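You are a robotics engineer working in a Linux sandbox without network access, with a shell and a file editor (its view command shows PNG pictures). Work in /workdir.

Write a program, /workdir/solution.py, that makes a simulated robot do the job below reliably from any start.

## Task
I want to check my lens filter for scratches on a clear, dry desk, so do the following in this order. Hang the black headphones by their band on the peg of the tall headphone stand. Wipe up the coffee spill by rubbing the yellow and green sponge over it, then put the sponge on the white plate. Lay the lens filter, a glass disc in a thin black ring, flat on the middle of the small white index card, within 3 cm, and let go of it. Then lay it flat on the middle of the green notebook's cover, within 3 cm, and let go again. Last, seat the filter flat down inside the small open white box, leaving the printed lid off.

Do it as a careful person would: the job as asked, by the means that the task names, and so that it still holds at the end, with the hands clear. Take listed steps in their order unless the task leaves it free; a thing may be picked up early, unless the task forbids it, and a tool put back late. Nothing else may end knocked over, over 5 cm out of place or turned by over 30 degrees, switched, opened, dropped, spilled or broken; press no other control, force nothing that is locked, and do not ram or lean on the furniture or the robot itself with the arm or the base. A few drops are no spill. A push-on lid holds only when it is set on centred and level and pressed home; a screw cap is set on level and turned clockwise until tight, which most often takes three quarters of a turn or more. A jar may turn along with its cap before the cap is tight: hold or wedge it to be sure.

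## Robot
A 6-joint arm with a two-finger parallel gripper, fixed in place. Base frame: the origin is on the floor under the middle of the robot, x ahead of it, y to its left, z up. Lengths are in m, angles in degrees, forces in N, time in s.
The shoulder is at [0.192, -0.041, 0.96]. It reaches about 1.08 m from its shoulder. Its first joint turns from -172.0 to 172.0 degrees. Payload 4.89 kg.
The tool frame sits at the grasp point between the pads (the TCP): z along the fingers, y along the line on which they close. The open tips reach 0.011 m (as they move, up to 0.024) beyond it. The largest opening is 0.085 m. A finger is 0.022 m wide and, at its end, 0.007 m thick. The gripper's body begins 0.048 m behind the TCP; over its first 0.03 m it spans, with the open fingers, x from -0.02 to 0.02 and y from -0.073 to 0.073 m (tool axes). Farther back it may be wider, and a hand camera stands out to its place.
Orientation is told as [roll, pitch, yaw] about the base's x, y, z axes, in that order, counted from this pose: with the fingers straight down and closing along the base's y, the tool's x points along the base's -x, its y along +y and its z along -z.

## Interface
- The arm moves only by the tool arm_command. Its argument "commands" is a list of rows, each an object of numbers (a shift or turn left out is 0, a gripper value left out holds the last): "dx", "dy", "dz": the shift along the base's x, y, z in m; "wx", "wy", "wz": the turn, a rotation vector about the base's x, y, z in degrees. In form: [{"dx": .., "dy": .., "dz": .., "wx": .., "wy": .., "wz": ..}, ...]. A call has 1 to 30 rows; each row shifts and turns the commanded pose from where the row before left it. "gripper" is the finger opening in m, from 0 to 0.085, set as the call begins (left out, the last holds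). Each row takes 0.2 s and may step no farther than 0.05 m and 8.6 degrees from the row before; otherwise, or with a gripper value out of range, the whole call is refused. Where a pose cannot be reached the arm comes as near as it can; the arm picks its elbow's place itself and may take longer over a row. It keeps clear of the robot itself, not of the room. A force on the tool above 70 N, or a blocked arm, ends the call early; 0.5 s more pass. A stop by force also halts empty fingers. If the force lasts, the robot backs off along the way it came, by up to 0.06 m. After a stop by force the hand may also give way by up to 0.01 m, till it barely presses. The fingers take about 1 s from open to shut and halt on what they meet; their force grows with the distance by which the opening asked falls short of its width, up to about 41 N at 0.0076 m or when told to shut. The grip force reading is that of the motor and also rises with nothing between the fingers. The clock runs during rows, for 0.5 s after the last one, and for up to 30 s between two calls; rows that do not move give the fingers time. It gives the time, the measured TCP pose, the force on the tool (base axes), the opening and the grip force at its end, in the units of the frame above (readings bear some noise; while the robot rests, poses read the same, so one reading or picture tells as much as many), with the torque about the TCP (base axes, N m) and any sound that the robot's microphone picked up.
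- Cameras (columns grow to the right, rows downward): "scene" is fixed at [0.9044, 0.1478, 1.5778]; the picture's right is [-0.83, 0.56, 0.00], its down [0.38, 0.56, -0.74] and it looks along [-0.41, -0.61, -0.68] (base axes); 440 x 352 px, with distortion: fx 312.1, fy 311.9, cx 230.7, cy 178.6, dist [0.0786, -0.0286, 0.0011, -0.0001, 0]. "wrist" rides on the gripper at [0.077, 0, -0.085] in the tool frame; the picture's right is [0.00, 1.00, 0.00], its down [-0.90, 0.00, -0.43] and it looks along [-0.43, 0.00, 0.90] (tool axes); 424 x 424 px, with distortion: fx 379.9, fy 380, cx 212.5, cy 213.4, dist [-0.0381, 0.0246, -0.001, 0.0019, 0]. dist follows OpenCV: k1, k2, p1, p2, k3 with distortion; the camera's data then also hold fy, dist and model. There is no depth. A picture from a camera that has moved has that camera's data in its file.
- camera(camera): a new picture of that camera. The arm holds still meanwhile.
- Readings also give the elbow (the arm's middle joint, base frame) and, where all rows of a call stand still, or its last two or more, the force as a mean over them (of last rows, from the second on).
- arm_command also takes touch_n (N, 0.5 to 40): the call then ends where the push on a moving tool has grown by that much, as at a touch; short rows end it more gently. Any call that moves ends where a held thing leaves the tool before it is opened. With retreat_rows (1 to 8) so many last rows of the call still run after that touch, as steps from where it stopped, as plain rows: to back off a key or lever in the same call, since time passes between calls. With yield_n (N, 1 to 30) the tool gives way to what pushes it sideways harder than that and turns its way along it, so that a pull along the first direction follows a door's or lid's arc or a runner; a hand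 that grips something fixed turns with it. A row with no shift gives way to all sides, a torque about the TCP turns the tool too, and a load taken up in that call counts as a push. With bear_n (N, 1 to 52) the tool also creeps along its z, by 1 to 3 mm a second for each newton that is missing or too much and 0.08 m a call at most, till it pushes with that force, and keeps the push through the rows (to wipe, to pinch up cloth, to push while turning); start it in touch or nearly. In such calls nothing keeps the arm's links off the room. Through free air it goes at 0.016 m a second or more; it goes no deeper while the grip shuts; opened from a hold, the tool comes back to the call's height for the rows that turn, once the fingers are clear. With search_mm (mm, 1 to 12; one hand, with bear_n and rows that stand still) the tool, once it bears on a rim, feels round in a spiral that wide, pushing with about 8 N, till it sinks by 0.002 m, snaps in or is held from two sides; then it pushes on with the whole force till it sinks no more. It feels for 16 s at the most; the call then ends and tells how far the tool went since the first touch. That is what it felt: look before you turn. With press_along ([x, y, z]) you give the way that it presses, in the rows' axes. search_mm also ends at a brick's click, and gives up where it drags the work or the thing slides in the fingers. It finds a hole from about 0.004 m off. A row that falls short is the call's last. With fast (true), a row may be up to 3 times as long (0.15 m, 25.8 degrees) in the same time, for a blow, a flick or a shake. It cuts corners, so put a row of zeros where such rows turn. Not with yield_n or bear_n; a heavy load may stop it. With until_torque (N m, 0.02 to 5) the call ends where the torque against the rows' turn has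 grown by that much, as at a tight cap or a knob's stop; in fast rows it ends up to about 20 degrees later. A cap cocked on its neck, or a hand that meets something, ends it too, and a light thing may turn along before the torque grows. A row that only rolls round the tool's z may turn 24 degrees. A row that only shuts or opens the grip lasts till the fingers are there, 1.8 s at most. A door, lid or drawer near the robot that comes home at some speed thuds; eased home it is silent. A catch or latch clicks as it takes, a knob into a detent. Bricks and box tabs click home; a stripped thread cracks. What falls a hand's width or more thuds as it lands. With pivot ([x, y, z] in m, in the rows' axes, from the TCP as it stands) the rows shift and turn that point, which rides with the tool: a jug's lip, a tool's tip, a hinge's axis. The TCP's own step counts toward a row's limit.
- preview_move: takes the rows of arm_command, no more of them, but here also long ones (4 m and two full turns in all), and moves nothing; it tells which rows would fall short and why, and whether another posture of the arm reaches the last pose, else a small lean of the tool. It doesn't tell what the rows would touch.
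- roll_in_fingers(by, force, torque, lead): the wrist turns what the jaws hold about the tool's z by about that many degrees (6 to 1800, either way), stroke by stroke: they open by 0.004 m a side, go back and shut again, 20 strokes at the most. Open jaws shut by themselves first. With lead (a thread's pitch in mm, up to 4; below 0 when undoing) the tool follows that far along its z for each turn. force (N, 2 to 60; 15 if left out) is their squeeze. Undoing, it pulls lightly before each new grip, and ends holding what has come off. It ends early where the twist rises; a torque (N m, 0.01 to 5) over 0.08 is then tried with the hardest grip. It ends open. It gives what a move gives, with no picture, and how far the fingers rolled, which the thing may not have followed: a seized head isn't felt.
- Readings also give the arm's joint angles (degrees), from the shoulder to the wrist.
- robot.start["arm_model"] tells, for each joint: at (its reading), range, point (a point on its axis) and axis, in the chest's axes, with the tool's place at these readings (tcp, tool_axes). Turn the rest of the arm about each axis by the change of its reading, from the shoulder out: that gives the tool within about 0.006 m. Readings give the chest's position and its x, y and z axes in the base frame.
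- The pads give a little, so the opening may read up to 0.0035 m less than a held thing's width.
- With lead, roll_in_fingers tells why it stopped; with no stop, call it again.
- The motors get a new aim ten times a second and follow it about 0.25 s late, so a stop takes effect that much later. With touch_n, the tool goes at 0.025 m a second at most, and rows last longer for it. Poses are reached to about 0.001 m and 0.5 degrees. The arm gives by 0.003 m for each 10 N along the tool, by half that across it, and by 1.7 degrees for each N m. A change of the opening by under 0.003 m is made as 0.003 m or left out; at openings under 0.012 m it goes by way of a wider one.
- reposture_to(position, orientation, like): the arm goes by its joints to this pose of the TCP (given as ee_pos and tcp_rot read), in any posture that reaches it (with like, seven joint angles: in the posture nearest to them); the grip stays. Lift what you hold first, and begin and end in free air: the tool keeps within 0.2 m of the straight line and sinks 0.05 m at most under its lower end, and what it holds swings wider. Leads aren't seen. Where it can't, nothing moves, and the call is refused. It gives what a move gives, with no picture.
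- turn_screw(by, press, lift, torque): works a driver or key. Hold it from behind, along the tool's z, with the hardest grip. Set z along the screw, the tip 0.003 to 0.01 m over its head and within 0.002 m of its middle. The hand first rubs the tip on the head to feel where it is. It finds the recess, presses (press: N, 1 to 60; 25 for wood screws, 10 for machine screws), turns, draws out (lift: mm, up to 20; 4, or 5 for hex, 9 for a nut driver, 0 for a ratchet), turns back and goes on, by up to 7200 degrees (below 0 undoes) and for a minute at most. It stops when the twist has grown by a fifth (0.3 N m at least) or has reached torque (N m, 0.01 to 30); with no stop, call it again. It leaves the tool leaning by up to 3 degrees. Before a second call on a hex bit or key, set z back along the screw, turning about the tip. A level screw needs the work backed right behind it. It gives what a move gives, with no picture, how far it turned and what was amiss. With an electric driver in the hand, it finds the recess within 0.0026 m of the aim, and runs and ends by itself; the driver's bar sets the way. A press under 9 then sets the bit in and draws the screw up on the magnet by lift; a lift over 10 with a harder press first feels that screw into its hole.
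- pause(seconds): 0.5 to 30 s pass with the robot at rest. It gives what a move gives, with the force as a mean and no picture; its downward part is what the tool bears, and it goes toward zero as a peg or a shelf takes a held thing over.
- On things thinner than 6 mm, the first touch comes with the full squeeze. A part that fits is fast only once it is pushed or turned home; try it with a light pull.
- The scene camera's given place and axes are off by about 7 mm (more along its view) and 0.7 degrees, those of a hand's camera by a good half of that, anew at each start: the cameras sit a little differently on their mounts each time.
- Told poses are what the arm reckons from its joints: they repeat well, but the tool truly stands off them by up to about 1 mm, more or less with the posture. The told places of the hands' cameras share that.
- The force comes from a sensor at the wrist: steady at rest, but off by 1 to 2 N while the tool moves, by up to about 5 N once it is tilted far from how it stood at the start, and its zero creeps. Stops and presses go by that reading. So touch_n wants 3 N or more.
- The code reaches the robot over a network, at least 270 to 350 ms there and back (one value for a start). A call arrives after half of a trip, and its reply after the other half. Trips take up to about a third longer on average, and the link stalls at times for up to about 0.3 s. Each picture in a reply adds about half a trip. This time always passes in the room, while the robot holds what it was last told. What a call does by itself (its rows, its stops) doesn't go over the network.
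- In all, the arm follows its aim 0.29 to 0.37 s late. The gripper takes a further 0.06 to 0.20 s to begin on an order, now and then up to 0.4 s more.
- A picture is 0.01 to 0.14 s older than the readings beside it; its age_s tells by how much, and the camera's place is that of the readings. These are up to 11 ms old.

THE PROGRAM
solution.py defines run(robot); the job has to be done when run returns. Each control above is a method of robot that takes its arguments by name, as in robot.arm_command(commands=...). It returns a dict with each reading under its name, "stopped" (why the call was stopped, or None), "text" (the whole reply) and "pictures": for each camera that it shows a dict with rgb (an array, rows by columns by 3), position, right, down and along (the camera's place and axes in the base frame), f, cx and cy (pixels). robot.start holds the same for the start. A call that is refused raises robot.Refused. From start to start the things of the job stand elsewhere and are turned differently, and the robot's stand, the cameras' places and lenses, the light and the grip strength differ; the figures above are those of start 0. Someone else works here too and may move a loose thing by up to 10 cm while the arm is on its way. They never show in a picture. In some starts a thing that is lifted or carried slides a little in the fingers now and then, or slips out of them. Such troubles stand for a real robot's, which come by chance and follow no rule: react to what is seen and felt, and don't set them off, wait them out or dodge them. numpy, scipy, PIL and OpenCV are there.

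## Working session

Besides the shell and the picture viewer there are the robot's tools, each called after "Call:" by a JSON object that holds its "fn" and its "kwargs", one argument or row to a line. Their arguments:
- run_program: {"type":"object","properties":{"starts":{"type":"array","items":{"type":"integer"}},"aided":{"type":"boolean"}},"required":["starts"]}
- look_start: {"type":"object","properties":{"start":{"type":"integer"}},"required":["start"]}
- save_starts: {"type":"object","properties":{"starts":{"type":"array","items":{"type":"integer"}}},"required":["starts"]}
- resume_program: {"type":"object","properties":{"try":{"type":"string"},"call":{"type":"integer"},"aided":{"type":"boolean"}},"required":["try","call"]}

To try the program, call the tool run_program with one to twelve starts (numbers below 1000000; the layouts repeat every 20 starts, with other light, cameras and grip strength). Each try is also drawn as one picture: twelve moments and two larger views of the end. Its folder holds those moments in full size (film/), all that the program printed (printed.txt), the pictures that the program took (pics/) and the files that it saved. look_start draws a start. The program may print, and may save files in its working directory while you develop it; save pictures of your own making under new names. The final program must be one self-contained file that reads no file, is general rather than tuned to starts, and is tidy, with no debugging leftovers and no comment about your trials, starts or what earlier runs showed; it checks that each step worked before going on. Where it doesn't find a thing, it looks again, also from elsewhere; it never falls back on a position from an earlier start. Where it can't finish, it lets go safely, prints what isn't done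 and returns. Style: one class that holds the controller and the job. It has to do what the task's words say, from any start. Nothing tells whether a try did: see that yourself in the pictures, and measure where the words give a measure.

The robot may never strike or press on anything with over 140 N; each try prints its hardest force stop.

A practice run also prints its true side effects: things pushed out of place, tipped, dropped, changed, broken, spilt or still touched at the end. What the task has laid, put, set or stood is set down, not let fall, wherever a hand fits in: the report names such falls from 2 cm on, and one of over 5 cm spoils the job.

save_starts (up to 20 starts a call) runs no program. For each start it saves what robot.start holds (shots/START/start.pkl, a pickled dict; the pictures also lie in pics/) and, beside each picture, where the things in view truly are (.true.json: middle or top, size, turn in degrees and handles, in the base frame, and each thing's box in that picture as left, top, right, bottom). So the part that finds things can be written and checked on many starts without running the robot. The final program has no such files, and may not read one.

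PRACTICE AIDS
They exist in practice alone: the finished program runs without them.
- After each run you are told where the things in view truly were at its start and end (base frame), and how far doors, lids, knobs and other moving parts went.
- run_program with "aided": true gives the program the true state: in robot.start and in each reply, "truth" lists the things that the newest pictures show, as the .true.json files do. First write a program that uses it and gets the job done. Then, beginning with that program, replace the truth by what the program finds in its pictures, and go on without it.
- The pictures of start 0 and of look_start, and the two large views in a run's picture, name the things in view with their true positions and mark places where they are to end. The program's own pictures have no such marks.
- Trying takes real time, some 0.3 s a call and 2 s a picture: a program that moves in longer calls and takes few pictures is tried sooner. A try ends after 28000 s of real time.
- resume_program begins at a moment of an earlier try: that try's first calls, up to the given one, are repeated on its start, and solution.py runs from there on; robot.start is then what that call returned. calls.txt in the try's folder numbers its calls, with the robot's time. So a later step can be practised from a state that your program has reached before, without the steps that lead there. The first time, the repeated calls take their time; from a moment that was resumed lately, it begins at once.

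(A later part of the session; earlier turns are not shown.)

View /workdir/tmp/a.png

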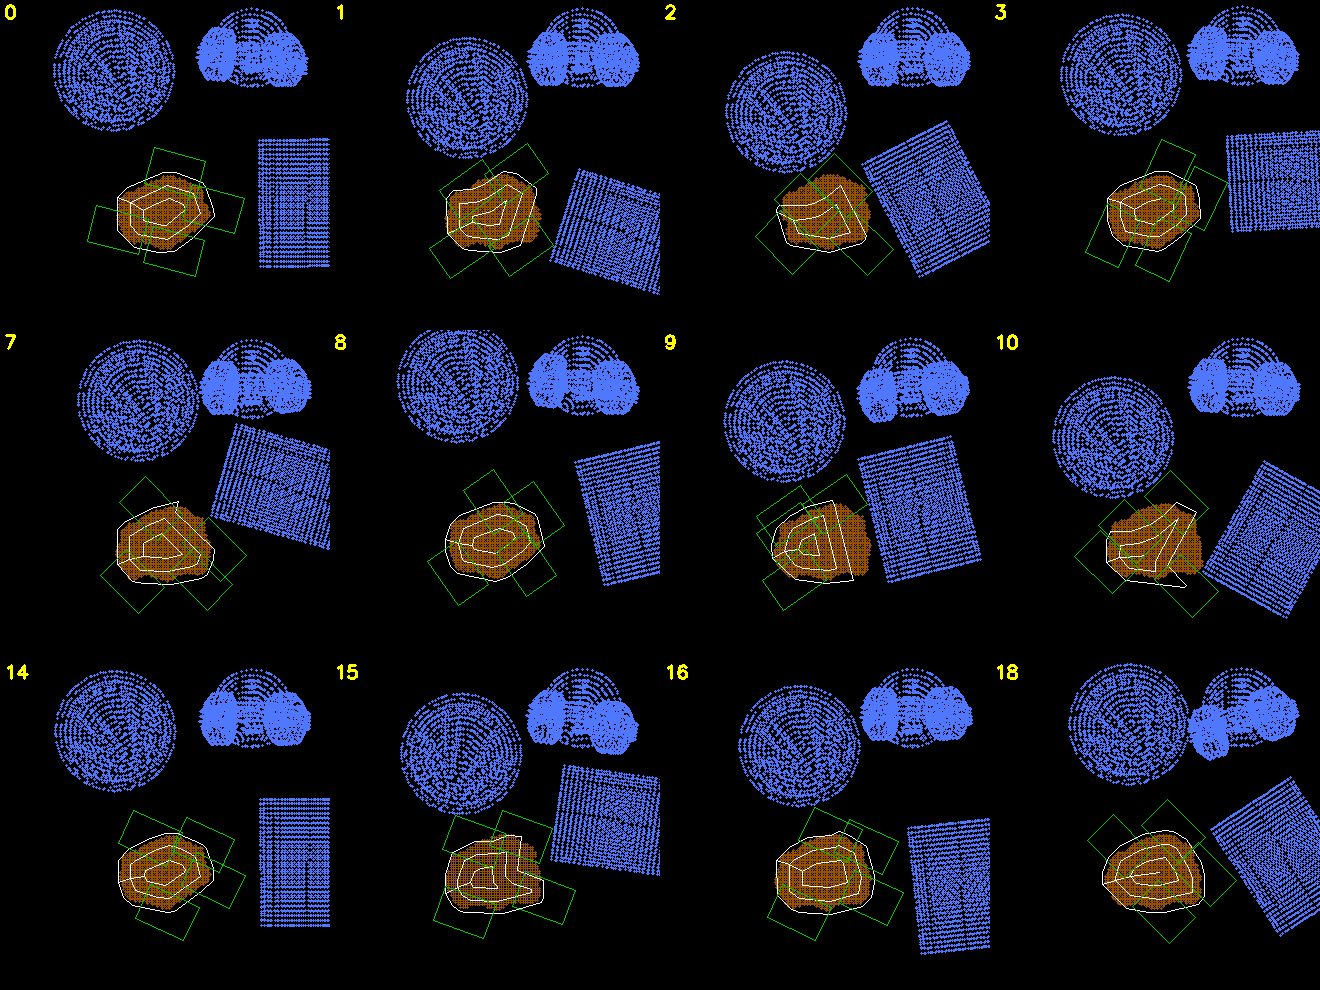

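View /workdir/tmp/b.png

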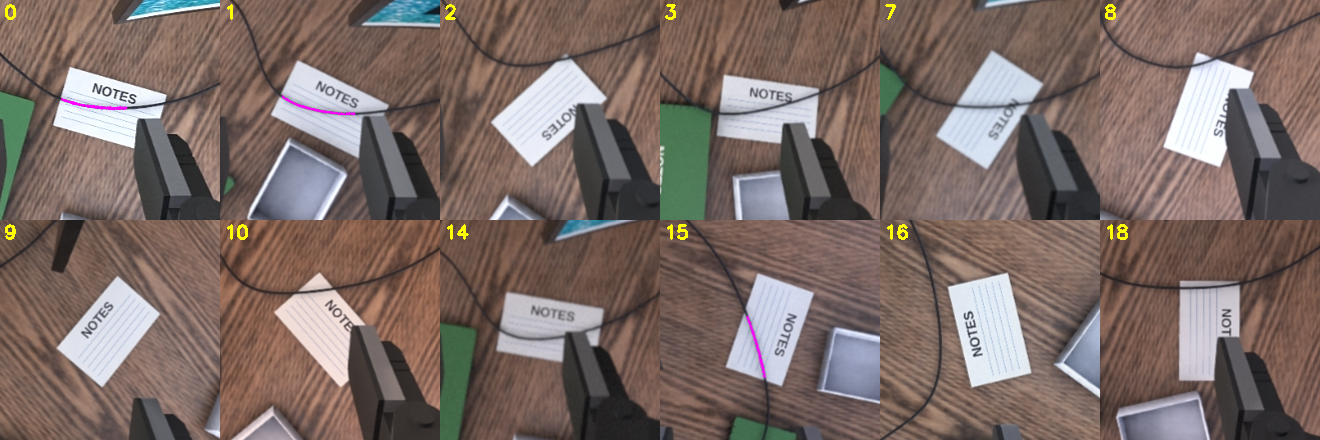

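```bash
cd /workdir; cat src/00_head.py src/10_shapes.py
```

```text
"""Hang up the headphones, wipe up the spill, and take the lens filter to card, notebook and box."""
import itertools
from types import SimpleNamespace as Record

import cv2
import numpy as np
from scipy.optimize import least_squares
from scipy.spatial import ConvexHull, cKDTree
from scipy.spatial.transform import Rotation

UP = np.array([0.0, 0.0, 1.0])
FINGERS_DOWN = np.diag([-1.0, 1.0, -1.0])
ROW_KEYS = ("dx", "dy", "dz", "wx", "wy", "wz")

# The arm's links (m) and the joint ranges that keep it clear of itself and its mast (degrees).
UPPER_ARM, FOREARM, SIDE_OFFSET, WRIST_LINK, TOOL_LENGTH = 0.425, 0.392, 0.134, 0.1, 0.242
JOINT_LOW = np.array([-109.5, -50.0, 12.0, -55.0, 25.0, -170.0])
JOINT_HIGH = np.array([165.0, 100.0, 156.0, 268.0, 155.0, 170.0])
OPEN = 0.085

# The wrist camera in the tool frame: its place and its right, down and viewing axes.
CAMERA_PLACE = np.array([0.077, 0.0, -0.085])
CAMERA_AXES = np.array([[0.0, 1.0, 0.0], [-0.9027, 0.0, -0.4303], [-0.4303, 0.0, 0.9027]])

USUAL_DESK_HEIGHT = 0.75


def unit(v):
    v = np.asarray(v, float)
    return v / np.maximum(np.linalg.norm(v, axis=-1, keepdims=True), 1e-12)


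def dot(a, b):
    return np.sum(a * b, axis=-1)


def turn(vector):
    """The rotation matrix of a rotation vector in degrees."""
    return Rotation.from_rotvec(np.array(vector, float), degrees=True).as_matrix()


def turn_of(matrix):
    return Rotation.from_matrix(matrix).as_rotvec(degrees=True)


def heading(degrees):
    a = np.radians(degrees)
    return np.stack([np.cos(a), np.sin(a), np.zeros_like(a)], axis=-1)


def bearing(v):
    return np.degrees(np.arctan2(v[..., 1], v[..., 0]))


def level(v):
    return np.asarray(v, float) * [1.0, 1.0, 0.0]


def axes_from(z, x):
    """Right-handed axes (as columns) with the given z, and x as near as may be to the given x."""
    z, x = np.broadcast_arrays(unit(z), np.asarray(x, float))
    x = unit(x - z * dot(x, z)[..., None])
    return np.stack([x, np.cross(z, x), z], axis=-1)


def placed(pose, points):
    """Points given in a frame (place, axes), told in that frame's parent."""
    return np.asarray(points, float) @ pose[1].T + pose[0]


def within(pose, points):
    return (np.asarray(points, float) - pose[0]) @ pose[1]


def compose(outer, inner):
    """A pose that is given within another, told in that one's parent; either may be a stack of poses."""
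    return outer[0] + (outer[1] @ np.asarray(inner[0], float)[..., None])[..., 0], outer[1] @ inner[1]


def zip_poses(poses):
    return np.array([pose[0] for pose in poses]), np.array([pose[1] for pose in poses])


def picked(poses, index):
    return poses[0][index], poses[1][index]


def inverse(pose):
    return -pose[0] @ pose[1], pose[1].T


def grid(*values):
    """All combinations of the values, one array for each argument."""
    return [g.ravel() for g in np.meshgrid(*[np.asarray(v, float) for v in values], indexing="ij")]


def thinned(points, cell):
    """One of the points for each cell that they fill."""
    return points[np.unique(np.round(points / cell), axis=0, return_index=True)[1]]


def distances(points, others, most):
    """How far each point is from the nearest of the others, up to a limit."""
    tree = cKDTree(others, balanced_tree=False, compact_nodes=False)
    return np.minimum(tree.query(points, distance_upper_bound=most)[0], most)


def inside_by(outline, points):
    """Seen from above: how far points lie inside the convex hull of other points."""
    sides = ConvexHull(outline[:, :2]).equations
    return -np.max(points[..., :2] @ sides[:, :2].T + sides[:, 2], axis=-1)


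def disc(width):
    return cv2.getStructuringElement(cv2.MORPH_ELLIPSE, (width, width))


def raised(pose, by):
    return pose[0] + by * UP, pose[1]


def backed(pose, by):
    """A tool pose drawn back along the fingers."""
    return pose[0] - by * pose[1][..., 2], pose[1]


def slab(length, width, height, foot=0.0):
    return np.stack(grid([-length / 2, length / 2], [-width / 2, width / 2], [foot, height]), axis=-1)


def round_part(rings, axes=np.eye(3), centre=(0.0, 0.0, 0.0)):
    """The corners of a convex body of elliptic rings, each given as two radii and a place along z."""
    circle = heading(np.arange(0.0, 360.0, 15.0))
    return np.vstack([circle * [a, b, 0] + z * UP for a, b, z in rings]) @ axes.T + centre


def band_point(angle):
    """The middle of the lying headphones' band, and its direction, at an angle from its crown."""
    def point(a):
        return heading(a) * np.interp(a, *BAND[:, [0, 1]].T)[..., None] + UP * np.interp(a, *BAND[:, [0, 2]].T)[..., None]
    angle = np.asarray(angle, float)
    return point(angle), unit(point(angle + 8) - point(angle - 8))


def cup_pose(cup):
    """An ear cup's middle and its axes: x along its length, y up, z through its faces."""
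    return cup[:3], turn(UP * cup[3]) @ turn([90, 0, 0])


def headphone_parts():
    parts = []
    for first, last, steps, thickness, width in BAND_SECTIONS:
        middle, along = band_point(np.linspace(first, last, steps + 1))
        across = unit(np.cross(along, UP))
        corners = np.stack([middle + across * thickness * a + np.cross(across, along) * width * b
                            for a in (-0.5, 0.5) for b in (-0.5, 0.5)], axis=1)
        parts += [np.vstack(corners[i:i + 2]) for i in range(steps)]
    for cup in CUPS:
        rings = [(0.056 * size, 0.0425 * size, -np.sign(cup[1]) * out)
                 for size, out in ((0.88, -0.0207), (1.0, -0.016), (1.0, 0.0097), (0.69, 0.0207))]
        parts.append(round_part(rings, cup_pose(cup)[1], cup[:3]))
    return parts


# The lying headphones, x toward the band's crown. Band: angle, radius and height of its middle line;
# its bare and padded sections: angles, pieces, thickness and width; cups: middle and heading;
# crown: the place that rests on the peg, with x upward when they hang and z across the band.
BAND = np.array([[-95, 0.090, 0.044], [-70, 0.093, 0.037], [-50, 0.086, 0.028], [-20, 0.084, 0.018],
                 [0, 0.082, 0.015], [20, 0.078, 0.016], [45, 0.074, 0.022], [65, 0.073, 0.030], [95, 0.092, 0.036]])
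BAND_SECTIONS = [(-92, -53, 3, 0.004, 0.025), (-53, 64, 9, 0.0155, 0.03), (64, 92, 3, 0.004, 0.025)]
CUPS = np.array([[-0.047, -0.056, 0.0426, -21.3], [-0.0556, 0.0574, 0.0417, 13.6]])
CROWN = np.array([0.075, 0.0, 0.016]), turn([0, 0, 4]) @ turn([0, 12, 0])

# The stand, x from the peg's free end toward the post.
PEG_HEIGHT, PEG_RADIUS, PEG_END, POST_PLACE = 0.265, 0.011, -0.04, 0.04
ALONG_X = turn([0, 90, 0])
STAND_FOOT = round_part([(0.065, 0.065, 0.0), (0.065, 0.065, 0.01)])
STAND_POST = round_part([(0.007, 0.007, 0.01), (0.007, 0.007, 0.255)], centre=(POST_PLACE, 0, 0))
STAND_PEG = round_part([(PEG_RADIUS, PEG_RADIUS, x) for x in (PEG_END, 0.046)], ALONG_X, UP * PEG_HEIGHT)
STAND_LIP = round_part([(0.0157, 0.0157, x) for x in (PEG_END, PEG_END + 0.003)], ALONG_X, UP * (PEG_HEIGHT + 0.002))

# Weights on the logarithms of red, green and blue that make a colour stand out from the wooden desk.
SHADES = {"green": (-1, 1, 0), "white": (-1, 0, 2), "black": (-2, 0, 1), "dark": (-0.6, -0.9, 0.5),
          "brown": (0.6, 0, -1)}

# The small motions (m, degrees) by which a fit may move a thing that lies on the desk.
ON_DESK = np.diag([0.001] * 3 + [0.5] * 3)[[0, 1, 5]]


def skin(parts, spacing=0.01):
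    """Points all over the faces of convex parts."""
    points = []
    for a, b, c in np.vstack([part[ConvexHull(part).simplices] for part in parts]):
        steps = np.linspace(0, 1, 2 + int(np.linalg.norm([b - a, c - a, c - b], axis=1).max() / spacing))
        u, v = grid(steps, steps)
        points.append((a + np.outer(u, b - a) + np.outer(v, c - a))[u + v < 1.001])
    return thinned(np.vstack(points), 0.6 * spacing)


def shape_of(parts, shade, contrast, least, turns, height, more=()):
    """What a thing looks like, in a frame under its middle.

    Its convex parts, their shade and its usual step at their edge, the least share of the outline that
    pictures have to bear out, the range of turns that differ, its mean height and parts of other shades.
    """
    return Record(parts=parts, shade=shade, contrast=contrast, least=least, turns=turns, height=height,
                  body=[*parts, *more], skin=skin([*parts, *more]))


SHAPES = {
    "notebook": shape_of([slab(0.21, 0.148, 0.013, 0.008)], "green", 0.4, 0.5, 180, 0.012,
                         [slab(0.21, 0.158, 0.012)]),
    "plate": shape_of([round_part([(0.06, 0.06, 0.0), (0.1, 0.1, 0.02)])], "white", 0.6, 0.55, 0, 0.018),
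    "card": shape_of([slab(0.127, 0.076, 0.002)], "white", 0.6, 0.7, 180, 0.002),
    "box": shape_of([slab(0.104, 0.079, 0.031)], "white", 0.6, 0.72, 180, 0.018),
    "sponge": shape_of([slab(0.089, 0.061, 0.032, 0.024)], "green", 0.35, 0.6, 180, 0.03,
                       [slab(0.089, 0.061, 0.024)]),
    "stand": shape_of([STAND_FOOT, STAND_PEG, STAND_LIP], "black", 0.6, 0.55, 0, 0.008, [STAND_POST]),
    "headphones": shape_of(headphone_parts(), "black", 0.6, 0.4, 360, 0.035),
    "filter": shape_of([round_part([(0.03, 0.03, 0.0), (0.03, 0.03, 0.007)])], "dark", 0.45, 0.7, 0, 0.004),
}
LIP = shape_of([STAND_LIP], "black", 0.6, 0.55, 0, PEG_HEIGHT)
CUP_SKIN = skin(SHAPES["headphones"].parts[-2:])
BAND_OPENING, CUP_OPENING, SPONGE_OPENING, FILTER_OPENING, LEAD_OPENING = 0.044, 0.075, 0.08, 0.075, 0.028
SPONGE_SIZE = np.array([0.089, 0.061])
CARRY_RISE = 0.12

# What other things may lie on: the half sizes of the surface, and its height over the desk.
SURFACES = {"notebook": (0.105, 0.074, 0.013), "card": (0.0635, 0.038, 0.002),
            "box": (0.049, 0.0365, 0.0035), "plate": (0.07, 0.07, 0.006)}
```

```bash
cd /workdir; cat src/20_arm.py src/30_cam.py
```

```text
class DeskJob:
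    """The controller and the job. A pose is a pair: a place and a matrix whose columns are axes."""

    def __init__(self, robot):
        self.robot = robot
        self.read(robot.start)
        self.shoulder = np.array(robot.start["chest position"]) + robot.start["arm_model"]["point"][0]
        self.desk = USUAL_DESK_HEIGHT
        self.mount_error = np.zeros(6)
        self.features = self.clutter = self.desk_outline = np.zeros((0, 3))
        self.things, self.spill = {}, None
        self.held = self.hold = self.held_gap = None

    # ------------------------------------------------------------------ arm model

    def read(self, reply):
        self.reply = reply
        self.place = np.array(reply["ee_pos"], float)
        self.axes = Rotation.from_euler("xyz", reply["tcp_rot"], degrees=True).as_matrix() @ FINGERS_DOWN
        self.gap = float(reply["finger_gap"])
        self.force = np.array(reply["contact_force"], float)
        return reply

    @property
    def pose(self):
        return self.place, self.axes

    def arm_plane(self, place, along):
        """The arm's forward and left directions, and the wrist link's, for tools pointing along."""
        wrist = place - TOOL_LENGTH * along - self.shoulder
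        radius = np.maximum(np.hypot(wrist[..., 0], wrist[..., 1]), SIDE_OFFSET + 1e-3)
        forward = heading(bearing(wrist) - np.degrees(np.arcsin(SIDE_OFFSET / radius)))
        left = np.cross(UP, forward)
        return forward, left, unit(np.cross(along, left))

    def posture(self, place, axes):
        """Inverse kinematics, elbow up, for any number of tool poses; spare: degrees left to the nearest limit."""
        along, tool_x = axes[..., 2], axes[..., 0]
        forward, left, link = self.arm_plane(place, along)
        wrist = place - TOOL_LENGTH * along
        arm = wrist - WRIST_LINK * link - self.shoulder
        out, high = dot(arm, forward), arm[..., 2]
        bend = np.arccos(np.clip((out ** 2 + high ** 2 - UPPER_ARM ** 2 - FOREARM ** 2)
                                 / (2 * UPPER_ARM * FOREARM), -1, 1))
        lean = np.arctan2(out, high) - np.arctan2(FOREARM * np.sin(bend), UPPER_ARM + FOREARM * np.cos(bend))
        link_lean = (np.arctan2(dot(link, forward), link[..., 2]) + np.pi / 2) % (2 * np.pi) - np.pi / 2
        joints = np.degrees(np.stack([
            np.arctan2(forward[..., 1], forward[..., 0]), lean, bend, lean + bend + np.pi / 2 - link_lean,
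            np.arccos(np.clip(dot(along, left), -1, 1)),
            np.arctan2(dot(np.cross(tool_x, link), along), -dot(tool_x, link))], axis=-1))
        past_mast = joints[..., 0] - JOINT_LOW[0] - 80 * np.maximum(0.33 - out, 0)
        spare = np.minimum(joints - JOINT_LOW, JOINT_HIGH - joints).min(axis=-1)
        return Record(
            joints=joints, left=left, link=link, wrist=wrist,
            elbow=self.shoulder + UPPER_ARM * (np.sin(lean)[..., None] * forward + np.cos(lean)[..., None] * UP),
            forearm_end=self.shoulder + out[..., None] * forward + high[..., None] * UP,
            spare=np.min([spare, past_mast, 200 * (out - 0.12)], axis=0))

    def axes_with_roll(self, place, along, roll):
        """The tool's axes when it points along and the last joint stands at roll."""
        link = self.arm_plane(place, along)[2]
        a = np.radians(roll)[..., None]
        return axes_from(along, -(link * np.cos(a) + np.cross(along, link) * np.sin(a)))

    @staticmethod
    def tip_length(gap):
        """How far the finger tips reach beyond the TCP at this opening."""
        return float(np.interp(gap, [0.0, 0.015, 0.04, 0.058, 0.067, 0.075, 0.085],
                               [0.0245, 0.0245, 0.0225, 0.0188, 0.0166, 0.0144, 0.011]))

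    def hand_balls(self, gap):
        """Balls (x, y, z, radius) in the tool frame that cover the fingers (the first six), hand and camera."""
        pairs = [(gap / 2 + 0.004, self.tip_length(gap) - 0.011, 0.011), (gap / 2 + 0.008, -0.012, 0.013),
                 (gap / 2 + 0.016, -0.036, 0.017), (0.032 + gap / 4, -0.066, 0.022)]
        return np.array([(0, side * y, z, radius) for y, z, radius in pairs for side in (-1, 1)]
                        + [(0, 0, -0.085, 0.04), (0.05, 0, -0.11, 0.025), (0.08, 0, -0.097, 0.032)])

    def arm_balls(self, arm, along):
        """Centres and radii of balls that cover the links from the elbow to the flange."""
        centres = [arm.elbow + f * (arm.forearm_end - arm.elbow) for f in (0, 0.25, 0.5, 0.7, 0.85)]
        centres += [arm.forearm_end + d * arm.left for d in (-0.015, 0.06)]
        centres += [arm.wrist - d * arm.link for d in (0.11, 0.055)]
        centres += [arm.wrist + d * along for d in (-0.02, 0.04, 0.1)]
        return np.stack(centres, axis=-2), np.array([0.06] + [0.043] * 4 + [0.056] * 3 + [0.049] * 2 + [0.043] * 2)

    def load_balls(self, name=None, hold=None):
        """Balls in the tool frame that cover a thing held in that way, or else what is held now."""
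        name, hold = (name, hold) if name else (self.held, self.hold)
        if not name:
            return None
        points = placed(hold, thinned(SHAPES[name].skin, 0.03))
        return np.c_[points, np.full(len(points), 0.004 if name == "filter" else 0.012)]

    def obstacle_points(self, skip=(), clutter=True):
        points = [placed(pose, SHAPES[name].skin) for name, pose in self.things.items()
                  if name not in skip and name != self.held]
        return np.vstack([self.clutter if clutter else np.zeros((0, 3)), *points])

    def clearance(self, place, axes, gap=None, load=None, skip=()):
        """The least distance of arm, hand and load (balls in the tool frame) from what stands about.

        It is negative for poses out of reach. Nearness to the desk does not count for the fingers.
        """
        place, axes = np.reshape(place, (-1, 3)), np.reshape(axes, (-1, 3, 3))
        arm = self.posture(place, axes)
        centres, radii = self.arm_balls(arm, axes[..., 2])
        least = np.min(centres[..., 2] - radii, axis=-1) - (self.desk + 0.02)
        balls = self.hand_balls(self.gap if gap is None else gap)
        if load is not None:
            balls = np.vstack([balls, load])
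        centres = np.concatenate([centres, place[:, None] + balls[:, :3] @ axes.transpose(0, 2, 1)], axis=1)
        radii = np.r_[radii, balls[:, 3]]
        over_desk = (centres[..., 2] - radii - self.desk)[:, len(radii) - len(balls):]
        least = np.minimum(least, np.delete(over_desk, np.s_[:6], axis=1).min(axis=1))
        points = self.obstacle_points(skip)
        if len(points):
            distance = distances(centres, points, 0.12)
            least = np.minimum(least, np.min(distance - radii, axis=-1))
        return np.minimum(least, np.where(arm.spare >= 0, 0.06, 0.01 * (arm.spare - 1)))

    # ------------------------------------------------------------------ motion

    def between(self, start, end, step, swing):
        """Poses on a straight line, the tool turning the way that its last joint allows."""
        ends = self.posture(*zip_poses([start, end])).joints
        angle = np.degrees(np.arccos(np.clip(start[1][:, 2] @ end[1][:, 2], -1, 1)))
        count = max(np.linalg.norm(end[0] - start[0]) / step, angle / swing, 1)
        while True:
            f = np.linspace(0, 1, int(np.ceil(count)) + 1)
            places = start[0] + f[:, None] * (end[0] - start[0])
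            along = unit(start[1][:, 2] + f[:, None] * (end[1][:, 2] - start[1][:, 2]))
            axes = self.axes_with_roll(places, along, ends[0, 5] + f * (ends[1, 5] - ends[0, 5]))
            largest = np.linalg.norm(turn_of(axes[1:] @ axes[:-1].transpose(0, 2, 1)), axis=-1).max()
            if largest <= swing or count > 200:
                return places[1:], axes[1:]
            count = np.ceil(count) * min(largest / swing, 2.0) + 0.5

    def through(self, poses, step=0.04, swing=7.5):
        legs = [self.between(a, b, step, swing) for a, b in zip(poses, poses[1:])]
        return np.vstack([leg[0] for leg in legs]), np.vstack([leg[1] for leg in legs])

    def command(self, rows, **options):
        """Sends rows of six numbers; tells whether they all ran."""
        for first in range(0, len(rows), 30):
            commands = [dict(zip(ROW_KEYS, map(float, row))) for row in rows[first:first + 30]]
            reply = self.read(self.robot.arm_command(commands=commands, **options))
            if self.load_is_lost() or reply["stopped"] or "out of reach" in reply["text"]:
                return False
        return True

    def follow(self, poses, step=0.04, swing=7.5, **options):
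        """Moves through the poses on straight lines; tells whether nothing stopped the arm."""
        places, axes = self.through([self.pose, *poses], step, swing)
        places, axes = np.vstack([self.place, places]), np.vstack([self.axes[None], axes])
        rows = np.hstack([np.diff(places, axis=0), turn_of(axes[1:] @ axes[:-1].transpose(0, 2, 1))])
        return self.command(rows, **options)

    def shift(self, by, step=0.02, **options):
        return self.follow([(self.place + by, self.axes)], step, **options)

    def grip(self, gap):
        self.command(np.zeros((4, 6)), gripper=float(np.clip(gap, 0.0, OPEN)))

    def leeway(self, poses, gap=None, load=None, skip=()):
        """By how much the room along a way exceeds what is wanted: 3 cm, or less close to tight ends."""
        room = self.clearance(*self.through([poses[0], *poses], 0.015, 5.0), gap, load, skip)
        easing = 0.002 * np.arange(len(room)) - 0.004
        return np.min(room - np.minimum(0.03, np.minimum(room[0] + easing, room[-1] + easing[::-1]))), room

    def route(self, start, goal, load=None, skip=()):
        """Waypoints to the goal: straight if there is room, else raised or drawn in toward the robot."""
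        best = -np.inf, None
        for rise, draw_in in [(0, 0), (0.04, 0), (0, 0.08), (0.08, 0), (0.08, 0.08), (0, 0.16), (0.16, 0.08),
                              (0.08, 0.16), (0.2, 0.2), (0.3, 0.12), (0.1, 0.28), (0.3, 0.28)]:
            vias = []
            for place, axes in (start, goal):
                out = level(place - self.shoulder)
                via = place - unit(out) * np.clip(np.linalg.norm(out) - 0.4, 0, draw_in)
                via[2] = max(place[2], min(place[2] + rise, self.desk + 0.45))
                vias.append((via, axes))
            for poses in ([vias[0], goal], [vias[1], goal], [*vias, goal]) if rise or draw_in else ([goal],):
                leeway, room = self.leeway([start, *poses], load=load, skip=skip)
                if leeway >= 0 and room[-1] > 0:
                    return poses
                if leeway > best[0] and room[-1] > 0 and room.min() > min(0.012, room[0] - 0.004, room[-1] - 0.004):
                    best = leeway, poses
        return best[1]

    def travel(self, goal, skip=(), **options):
        """Moves to a pose with whatever is held; tells whether it got there."""
        poses = self.route(self.pose, goal, self.load_balls(), skip)
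        pace = (0.025, 5.0) if self.held else (0.04, 7.5)
        return poses is not None and self.follow(poses, *pace, **options)
    # ------------------------------------------------------------------ pictures

    def view_of(self, picture):
        """A picture with its camera's geometry; a wrist picture also knows where the hand hides it."""
        view = Record(
            rgb=np.asarray(picture["rgb"]), told_place=np.array(picture["position"], float),
            told_axes=Rotation.from_matrix([picture[k] for k in ("right", "down", "along")]).as_matrix(),
            matrix=np.array([[picture["f"], 0, picture["cx"]],
                             [0, picture.get("fy", picture["f"]), picture["cy"]], [0, 0, 1.0]]),
            dist=np.array(picture.get("dist", np.zeros(5)), float), tool=self.pose, gap=self.gap,
            load=[], maps={})
        view.place, view.axes = view.told_place, view.told_axes
        return view

    def correct(self, view, error):
        """Sets a wrist view's camera pose, given the error of the camera's mount."""
        view.place = view.told_place + error[:3] @ view.told_axes
        view.axes = Rotation.from_rotvec(error[3:]).as_matrix() @ view.told_axes
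        return view

    def photograph(self):
        picture = self.robot.camera(camera="wrist")["pictures"]["wrist"]
        view = self.correct(self.view_of(picture), self.mount_error)
        if self.held:
            view.load = [placed(self.hold, part) for part in SHAPES[self.held].body]
        return view

    @staticmethod
    def project(view, points):
        c = (np.asarray(points, float) - view.place) @ view.axes.T
        depth = np.maximum(c[..., 2], 1e-3)
        x, y = c[..., 0] / depth, c[..., 1] / depth
        k1, k2, p1, p2, k3 = view.dist
        r2 = np.minimum(x * x + y * y, 1.0)
        gain = 1 + r2 * (k1 + r2 * (k2 + r2 * k3))
        near = r2 < 1.0
        u = x * gain + near * (2 * p1 * x * y + p2 * (r2 + 2 * x * x))
        v = y * gain + near * (p1 * (r2 + 2 * y * y) + 2 * p2 * x * y)
        m = view.matrix
        return np.clip(np.stack([m[0, 0] * u + m[0, 2], m[1, 1] * v + m[1, 2]], axis=-1), -5e3, 5e3)

    @staticmethod
    def rays(view, pixels):
        flat = cv2.undistortPoints(np.asarray(pixels, float).reshape(-1, 1, 2), view.matrix, view.dist)[:, 0]
        return unit(np.c_[flat, np.ones(len(flat))] @ view.axes)

    def on_plane(self, view, pixels, height):
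        rays = self.rays(view, pixels)
        return view.place + rays * ((height - view.place[2]) / np.minimum(rays[:, 2], -1e-3))[:, None]

    def camera_poses(self, places, target, roll, above_centre=0.0):
        """Tool poses that put the wrist camera at the places, with the target so far above its centre."""
        sight = unit(target - places)
        outward = unit(level(target - self.shoulder))
        down = axes_from(sight, outward + 0.7 * UP)
        a = np.radians(roll)[..., None]
        down = axes_from(sight, down[..., 0] * np.cos(a) + down[..., 1] * np.sin(a))[..., 0]
        b = np.radians(above_centre)
        along, down = sight * np.cos(b) + down * np.sin(b), down * np.cos(b) - sight * np.sin(b)
        axes = np.stack([np.cross(down, along), down, along], axis=-1) @ CAMERA_AXES
        axes = axes_from(axes[..., 2], axes[..., 0])
        return places - axes @ CAMERA_PLACE, axes

    def look_from(self, places, costs, target, rolls=(0, -40, 40), above_centre=3.0):
        """A picture of the target from the cheapest of the camera places that the arm can take, or None."""
        which, roll = grid(range(len(places)), rolls)
        which = which.astype(int)
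        places, axes = self.camera_poses(places[which], target, roll, above_centre)
        room = self.clearance(places, axes, load=self.load_balls())
        last_joint = self.posture(places, axes).joints[:, 5] - self.posture(*self.pose).joints[5]
        costs = costs[which] + np.abs(last_joint) / 900 + 10 * np.maximum(0.04 - room, 0)
        for i in [i for i in np.argsort(costs) if room[i] > 0.02][:6]:
            if self.travel((places[i], axes[i])):
                return self.photograph()
        return None

    def look_at(self, target, distance, unlike=(), slant=0.0, above_centre=3.0):
        """A picture from about that far and that slant, from a side that other views did not take."""
        slants, sides, scales = grid([0.1, 12, 24, 36, 48, 60], np.arange(0, 360, 30), [1.0, 1.25, 1.6])
        away = heading(sides) * np.sin(np.radians(slants))[:, None] + UP * np.cos(np.radians(slants))[:, None]
        places = target + away * distance * scales[:, None]
        costs = np.abs(slants - slant) / 100 + (scales - 1) + 0.3 * np.linalg.norm(places - self.place, axis=1)
        for view in unlike:
            costs += 2 * np.maximum(0.5 - np.linalg.norm(away - unit(view.place - target), axis=1), 0)
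        return self.look_from(places, costs, target, np.arange(-150, 181, 30), above_centre)

    def look_out(self, side, target, rolls=(0, -30, 30)):
        """A picture taken high up and close to the robot, as near as may be to a bearing."""
        offsets, radii = grid(np.arange(-40, 41, 4), [0.38, 0.42, 0.46])
        places = level(self.shoulder) + heading(side + offsets) * radii[:, None] + UP * (self.desk + 0.5)
        return self.look_from(places, np.abs(offsets) / 30 + radii, target, rolls)

    def survey(self, shift=0.0):
        """Pictures of the work area that the scene camera watches."""
        scene = self.view_of(self.robot.start["pictures"]["scene"])
        ahead = bearing(self.on_plane(scene, [scene.matrix[:2, 2]], self.desk)[0] - self.shoulder) + shift
        stations = [(44, 60, 0.58, 0), (34, 38, 0.54, 0), (26, 22, 0.88, -150), (14, 16, 0.52, -60), (4, 8, 0.88, 0),
                    (0, -6, 0.52, 0), (-10, -28, 0.52, 40), (-16, -26, 0.88, 0), (-26, -44, 0.6, 0)]
        if bearing(turn(-ahead * UP) @ (self.place - self.shoulder)) < 0:
            stations.reverse()
        views = [self.look_out(ahead + side, level(self.shoulder) + heading(ahead + aim) * far + UP * self.desk,
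                               (roll, roll - 20, roll + 20)) for side, aim, far, roll in stations]
        return [view for view in views if view]
```

```bash
cd /workdir; cat src/35_calib.py src/40_find.py
```

```text
    def unhidden(self, view):
        """Where a wrist picture shows neither the fingers nor what they hold."""
        if "unhidden" not in view.maps:
            tip = self.tip_length(view.gap)
            parts = [np.stack(grid([-0.012, 0.012], side * (view.gap / 2 + np.array([-0.001, out])), along), axis=-1)
                     for side in (-1, 1) for out, along in ((0.009, [-0.03, tip + 0.001]), (0.03, [-0.06, -0.016]))]
            hidden = self.silhouette(view, [placed(view.tool, part) for part in parts + view.load])
            margin = 9 if self.mount_error.any() else 27
            view.maps["unhidden"] = cv2.dilate(hidden, np.ones((margin, margin), np.uint8)) == 0
        return view.maps["unhidden"]

    def silhouette(self, view, parts):
        mask = np.zeros(view.rgb.shape[:2], np.uint8)
        for part in parts:
            cv2.fillConvexPoly(mask, cv2.convexHull(np.int32(np.round(self.project(view, part)))), 1)
        return mask

    @staticmethod
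    def crossing(place_a, rays_a, place_b, rays_b):
        """Where pairs of rays pass each other, and the angle by which they miss."""
        base, normal = place_b - place_a, np.cross(rays_a, rays_b)
        square = np.maximum(dot(normal, normal), 1e-9)
        depth_a = dot(np.cross(base, rays_b), normal) / square
        depth_b = dot(np.cross(base, rays_a), normal) / square
        points = (place_a + rays_a * depth_a[..., None] + place_b + rays_b * depth_b[..., None]) / 2
        miss = dot(base, normal) / np.sqrt(square) / np.maximum(np.hypot(depth_a, depth_b), 0.1)
        return points, np.where(np.minimum(depth_a, depth_b) > 0.12, miss, 1.0)

    def shared_features(self, views):
        """For pairs of views, the rays (in camera axes) to the features that both show."""
        sift, found, pairs = cv2.SIFT_create(2500, contrastThreshold=0.012), [], []
        for view in views:
            grey = cv2.cvtColor(view.rgb, cv2.COLOR_RGB2GRAY)
            points, looks = sift.detectAndCompute(grey, np.uint8(self.unhidden(view)))
            if len(points) > 10:
                pixels = np.array([p.pt for p in points]) - 0.25
                found.append((view, self.rays(view, pixels), np.sqrt(looks / looks.sum(axis=1, keepdims=True))))
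        for (a, rays_a, looks_a), (b, rays_b, looks_b) in itertools.combinations(found, 2):
            if np.linalg.norm(a.place - b.place) < 0.08:
                continue
            across = unit(np.cross(b.place - a.place, rays_a))
            likeness = np.where(np.abs(across @ rays_b.T) < 0.035, looks_a @ looks_b.T, 0)
            best, mine = likeness.argmax(axis=1), np.arange(len(rays_a))
            second, first = np.sqrt(np.maximum(1 - np.partition(likeness, -2, axis=1)[:, -2:], 0)).T
            good = (first < 0.78 * second) & (first < 0.36) & (likeness.argmax(axis=0)[best] == mine)
            good &= np.abs(self.crossing(a.place, rays_a, b.place, rays_b[best])[1]) < 0.03
            if good.sum() >= 6:
                pairs.append((a, rays_a[good] @ a.axes.T, b, rays_b[best[good]] @ b.axes.T))
        return pairs

    def calibrate(self, views):
        """Finds the wrist camera's true mount, the desk's height and the places of features."""
        pairs = self.shared_features(views)
        if not pairs:
            raise RuntimeError("the pictures of the desk have nothing in common")

        def cloud(error):
            for view in views:
                self.correct(view, error)
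            crossed = [self.crossing(a.place, rays_a @ a.axes, b.place, rays_b @ b.axes)
                       for a, rays_a, b, rays_b in pairs]
            return np.vstack([c[0] for c in crossed]), np.concatenate([c[1] for c in crossed])

        def residuals(x, on_desk):
            points, miss = cloud(x[:6])
            return np.r_[miss / 0.001, (points[on_desk, 2] - x[6]) / 0.002, x[:6] / ([0.004] * 3 + [0.008] * 3)]

        x, on_desk = np.r_[self.mount_error, self.desk], slice(0, 0)
        for softness in (4.0, 1.0, 1.0):
            x = least_squares(residuals, x, loss="cauchy", f_scale=softness, x_scale=0.005, args=(on_desk,)).x
            points, miss = cloud(x[:6])
            heights = points[(np.abs(miss) < 0.003) & (np.abs(points[:, 2] - self.desk) < 0.25), 2]
            if len(heights) < 20:
                raise RuntimeError("no desk top was seen")
            heights.sort()
            x[6] = heights[np.argmax(np.searchsorted(heights, heights + 0.006) - np.arange(len(heights)))] + 0.003
            on_desk = (np.abs(points[:, 2] - x[6]) < 0.005) & (np.abs(miss) < 0.003)
        self.mount_error, self.desk = x[:6], float(np.median(points[on_desk, 2]))
        for view in views:
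            view.maps.clear()
        self.features = points[np.abs(miss) < 0.002]

    def map_clutter(self):
        """Keeps as obstacles the features over the desk that belong to no known thing.

        Tall clutter is taken to go on upward, since pictures seldom show all of it.
        """
        points = thinned(self.features, 0.004)
        points = points[distances(points, self.obstacle_points(clutter=False), 0.03) > 0.02]
        low = points[(points[:, 2] > self.desk + 0.012) & (points[:, 2] < self.desk + 0.13)]
        low = low[cKDTree(low).query_ball_point(low, 0.03, return_length=True) >= 4]
        low = low[inside_by(placed(self.things["headphones"], SHAPES["headphones"].skin), low) < 0]
        tall = level(points[points[:, 2] >= self.desk + 0.13])
        tall = thinned(tall[cKDTree(tall).query_ball_point(tall, 0.02, return_length=True) >= 5], 0.012)
        self.clutter = np.vstack([low] + [tall + UP * (self.desk + h) for h in np.arange(0.135, 0.55, 0.02)])
        flat = thinned(self.features[np.abs(self.features[:, 2] - self.desk) < 0.004], 0.004)
        flat = np.vstack([flat[cKDTree(flat).query_ball_point(flat, 0.03, return_length=True) >= 4],
                          self.obstacle_points(clutter=False)])
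        self.desk_outline = flat[ConvexHull(flat[:, :2]).vertices]

    # ------------------------------------------------------------------ finding things

    @staticmethod
    def shaded(view, shade):
        if shade not in view.maps:
            logs = np.log(cv2.GaussianBlur(np.float32(view.rgb), (0, 0), 0.7) + 12)
            view.maps[shade] = logs @ np.float32(SHADES[shade])
        return view.maps[shade]

    def sample(self, view, shade, pixels):
        """A shade's values at an array of pixels, and whether the picture shows them."""
        pixels = np.float32(pixels)
        shown = cv2.remap(np.uint8(self.unhidden(view)), pixels, None, cv2.INTER_NEAREST) > 0
        return cv2.remap(self.shaded(view, shade), pixels, None, cv2.INTER_LINEAR, borderMode=cv2.BORDER_REPLICATE), shown

    @staticmethod
    def lattice(centre, radius, cell):
        """A square of level places about a centre, in rows along x."""
        steps = np.arange(-round(radius / cell), round(radius / cell) + 1) * cell
        x, y = np.meshgrid(steps, steps)
        return np.stack([x, y, 0 * x], axis=-1) + centre

    def desk_map(self, views, shade, places):
        """The mean of a shade over the views at a lattice of places, and where any view shows it."""
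        total, weight = np.zeros((2, *places.shape[:2]), np.float32)
        for view in views:
            values, shown = self.sample(view, shade, self.project(view, places))
            sight = places - view.place
            sharpness = shown * np.abs(sight[..., 2]) ** 2 / dot(sight, sight) ** 3
            total += sharpness * values
            weight += sharpness
        return total / np.maximum(weight, 1e-6), weight > 0

    def bare_desk_map(self, views, shade, places):
        """A desk map that leaves out what the known things cover or hide."""
        parts = [placed(pose, part) for name, pose in self.things.items() if name != self.held for part in SHAPES[name].body]
        masked = []
        for view in views:
            covered = self.silhouette(view, [part for part in parts if ((part - view.place) @ view.axes[2]).min() > 0.02])
            masked.append(Record(**{**vars(view), "maps": {"unhidden": self.unhidden(view) & (cv2.dilate(covered, disc(7)) == 0)}}))
        return self.desk_map(masked, shade, places)

    def likely_poses(self, shape, views, centre, radius, count, cell=0.004):
        """The poses within a radius at which the shape's footprint stands out most from the desk."""
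        size = np.linalg.norm(shape.skin[:, :2], axis=1).max() + 0.025
        places = self.lattice(centre + UP * shape.height, radius + size, cell)
        values, shown = self.desk_map(views, shape.shade, places)
        layers, half = np.float32(np.dstack([values * shown, shown])), int(size / cell)
        yaws, scores = np.arange(0.0, max(shape.turns, 1), 12.0), []
        for yaw in yaws:
            inside = np.zeros((2 * half + 1,) * 2, np.uint8)
            for part in [part for part in shape.parts if part[:, 2].max() < 0.1]:
                corners = (part @ turn(UP * yaw).T)[:, :2] / cell + half
                cv2.fillConvexPoly(inside, cv2.convexHull(np.int32(np.round(corners))), 1)
            around = (cv2.distanceTransform(1 - inside, cv2.DIST_L2, 3) < 0.02 / cell) & (inside == 0)
            sums = [cv2.filter2D(layers, -1, np.float32(k / k.sum()), borderType=cv2.BORDER_CONSTANT)
                    for k in (inside, around)]
            inner, outer = [s[..., 0] / np.maximum(s[..., 1], 0.01) for s in sums]
            scores.append((inner - outer) * np.clip(2.5 * np.minimum(sums[0][..., 1], sums[1][..., 1]) - 1, 0, 1))
        scores = np.array(scores) * (np.linalg.norm(level(places - centre), axis=-1) <= radius)
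        poses = []
        for _ in range(count):
            k, row, column = np.unravel_index(scores.argmax(), scores.shape)
            if scores[k, row, column] < 0.2 * shape.contrast:
                break
            poses.append((places[row, column] - UP * shape.height, turn(UP * yaws[k])))
            alike = np.abs((yaws - yaws[k] + 180) % 360 - 180) < (45 if shape.turns == 360 else 181)
            scores[alike[:, None, None] & (np.linalg.norm(places - places[row, column], axis=-1) < 0.04)] = 0
        return poses

    def outline(self, view, parts):
        """Points on the outline of convex parts in a view, with their outward normals in the picture."""
        parts = [part for part in parts if ((part - view.place) @ view.axes[2]).min() > 0.015]
        points, normals = [np.zeros((0, 3))], [np.zeros((0, 2))]
        for part in parts:
            pixels = self.project(view, part)
            ring = cv2.convexHull(np.float32(pixels), returnPoints=False)[:, 0]
            ring = np.r_[ring, ring[0]]
            edges = np.diff(pixels[ring], axis=0)
            lengths = np.r_[0, np.cumsum(np.linalg.norm(edges, axis=1))]
            marks = np.arange(1.0, lengths[-1], max(3.0, lengths[-1] / 150))
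            points.append(np.stack([np.interp(marks, lengths, c) for c in part[ring].T], axis=-1))
            normals.append(unit(edges[np.searchsorted(lengths, marks) - 1][:, ::-1] * [1, -1]))
        points, normals = np.vstack(points), np.vstack(normals)
        if len(parts) > 1 and len(points):
            beside = np.float32(self.project(view, points) + 2.5 * normals)[None]
            free = cv2.remap(self.silhouette(view, parts), beside, None, cv2.INTER_NEAREST)[0] == 0
            points, normals = points[free], normals[free]
        return points, normals

    def edge_offsets(self, view, shape, points, normals, reach):
        """For outline points: how many pixels out the picture's edge lies, its strength, and if it shows."""
        scale = view.matrix[0, 0] / np.linalg.norm(points - view.place, axis=1)
        step = np.maximum(reach * scale / 6, 0.75)
        marks = np.arange(-8, 9)
        pixels = self.project(view, points)[:, None] + (step[:, None] * marks)[..., None] * normals[:, None]
        values, shown = self.sample(view, shape.shade, pixels)
        drop = (values[:, :-4] + values[:, 1:-3] - values[:, 3:-1] - values[:, 4:]) / 2
        best = np.clip((np.minimum(drop, 2 * shape.contrast + 0.2 * drop) * np.exp(-(marks[2:-2] / 6) ** 2)).argmax(axis=1), 1, 11)
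        before, peak, after = [drop[np.arange(len(drop)), best + i] for i in (-1, 0, 1)]
        between = np.clip((after - before) / np.maximum(2 * (2 * peak - before - after), 1e-3), -1, 1)
        return (best - 6 + between) * step, np.clip(peak / shape.contrast, 0, 1), shown[:, 4:-4].all(axis=1), scale

    def fit(self, shape, views, pose, freedom=ON_DESK, reaches=(0.012, 0.008, 0.005, 0.003, 0.003), stiffness=0.0):
        """Moves a shape till its outline lies on the pictures' edges.

        The rows of freedom are the small shifts and turns, in the shape's own frame, that it may make;
        stiffness holds it to the pose that it begins with.
        Gives the pose, the share of the outline that the pictures bear out, and how much of it they show.
        """
        def moved(x):
            motion = x @ freedom
            return compose(pose, (motion[:3], turn(motion[3:])))

        support, seen, gone = 0.0, 0.0, np.zeros(len(freedom))
        for reach in reaches:
            slopes, offsets, weights, borne, seen = [], [], [], [], 0.0
            for view in views:
                points, normals = self.outline(view, [placed(pose, part) for part in shape.parts])
                if not len(points):
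                    continue
                offset, strength, shown, scale = self.edge_offsets(view, shape, points, normals, reach)
                seen = max(seen, shown.mean())
                own, pixels = within(pose, points[shown]), self.project(view, points[shown])
                slopes.append(np.stack([dot(self.project(view, placed(moved(x), own)) - pixels, normals[shown])
                                        for x in np.eye(len(freedom))], axis=-1))
                offsets.append(offset[shown])
                closeness = 1 / (1 + (offset / np.maximum(0.4 * reach * scale, 1.0)) ** 2)
                weights.append((strength ** 2 * closeness)[shown])
                borne.append((strength * (np.abs(offset) < np.maximum(0.0025 * scale, 1.6)))[shown])
            if sum(map(len, offsets)) < 15:
                return Record(pose=pose, support=0.0, seen=0.0)
            slopes, offsets, weights = np.vstack(slopes), np.concatenate(offsets), np.concatenate(weights)
            support = np.concatenate(borne).mean()
            weighted = slopes.T * weights
            change = np.linalg.solve(weighted @ slopes + (0.3 + stiffness) * np.eye(len(freedom)),
                                     weighted @ offsets - stiffness * gone)
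            pose, gone = moved(change), gone + change
        return Record(pose=pose, support=support, seen=seen)

    def views_showing(self, views, point):
        return [view for view in views if self.sample(view, "black", self.project(view, point)[None, None])[1][0, 0]]

    def surface_under(self, place):
        """The name of the uppermost thing at a place that others may lie on, or None for the bare desk."""
        names = [name for name, (x, y, _) in SURFACES.items()
                 if name in self.things and np.all(np.abs(within(self.things[name], place)[:2]) < (x, y))]
        return max(names, key=lambda name: SURFACES[name][2], default=None)

    def at_rest(self, name, pose):
        """A thing's pose when it lies level on whatever is under that place."""
        base = self.surface_under(pose[0]) if name in ("filter", "sponge") else None
        return level(pose[0]) + UP * (self.desk + (SURFACES[base][2] if base else 0.0)), turn(UP * bearing(pose[1][:, 0]))

    @staticmethod
    def merit(name, fit):
        """Over 1 where the pictures bear a fit out."""
        return fit.support * min(fit.seen / 0.5, 1.0) / SHAPES[name].least

    def search(self, name, views, centre, radius, count=5):
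        """The best fit of a thing that lies within a radius of a place, or None."""
        shape, fits = SHAPES[name], []
        for place, axes in self.likely_poses(shape, views, level(centre) + UP * self.desk, radius, count):
            place, axes = self.at_rest(name, (place, axes))
            showing = self.views_showing(views, place)
            if name == "stand":
                facing = [turn(UP * (bearing(place - self.shoulder) + a)) for a in range(-80, 81, 20)]
                place = self.fit(Record(**{**vars(shape), "parts": shape.parts[:1]}), showing, (place, axes)).pose[0]
                axes = max((self.fit(shape, showing, (place, a), reaches=(0.01, 0.004)) for a in facing),
                           key=lambda fit: fit.support).pose[1]
            fits.append(self.fit(shape, showing, (place, axes)))
            if self.merit(name, fits[-1]) > 1 and fits[-1].support > 0.92:
                break
        best = max(fits, key=lambda fit: self.merit(name, fit), default=None)
        return best if best and self.merit(name, best) > 1 else None

    def notice(self, name, views, radius=0.14):
        """Brings a thing's pose up to date. Gives how far it has moved, or None if the views don't show it."""
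        shape, before = SHAPES[name], self.things[name]
        fit = self.fit(shape, views, before)
        if self.merit(name, fit) < 1.15:
            fits = [fit, self.search(name, views, before[0], radius)]
            fit = max(filter(None, fits), key=lambda f: self.merit(name, f))
        if self.merit(name, fit) <= 1:
            return None
        self.things[name] = fit.pose
        swing = np.linalg.norm(turn_of(fit.pose[1] @ before[1].T)) % max(shape.turns, 1)
        return np.linalg.norm(fit.pose[0] - before[0]) + 0.001 * min(swing, max(shape.turns, 1) - swing)

    def search_desk(self, names, views):
        """Looks for things anywhere within the arm's reach; gives the names of those not found."""
        fits = {name: self.search(name, views, self.shoulder, 1.1, 4 if name == "stand" else 14) for name in names}
        self.things.update({name: fit.pose for name, fit in fits.items() if fit})
        return [name for name in names if not fits[name]]

    def find(self, name, distance=0.3):
        """Looks for a thing where it was last, then from farther off, then everywhere; gives the views."""
        views = []
        for far in (distance, 0.42, 0.5):
            views += filter(None, [self.look_at(self.things[name][0], far, views,
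                                                above_centre=16.0 if self.held else 5.0)])
            if views and self.notice(name, views[-2:], 0.14 if far == distance else 0.3) is not None:
                return views[-2:]
        views = self.survey()
        if self.search_desk([name], views):
            raise RuntimeError(f"the {name} can no longer be seen")
        return views

    def take_stock(self):
        """Finds the desk, the things of the job and what stands in the way."""
        views, missing = [], list(SHAPES)
        for shift in (0.0, 13.0, -13.0):
            views += self.survey(shift)
            self.calibrate(views)
            missing = self.search_desk(missing, views)
            if not missing:
                break
        else:
            raise RuntimeError("not found: " + ", ".join(missing))
        ends = [self.things[name][0] + 0.2 * UP for name in ("stand", "headphones")]
        targets = [ends[0] + f * (ends[1] - ends[0]) for f in (0.15, 0.85)]
        sides = [bearing(targets[0] - self.shoulder) + offset for offset in (4, -28)]
        for side, target in [(0, 0), (0, 1), (1, 1), (1, 0)]:
            views += filter(None, [self.look_out(sides[side], targets[target])])
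        self.calibrate(views)
        stand = self.search("stand", views[-4:], self.things["stand"][0], 0.14, 2)
        if stand:
            self.things["stand"] = stand.pose
        self.map_clutter()
        return views
```

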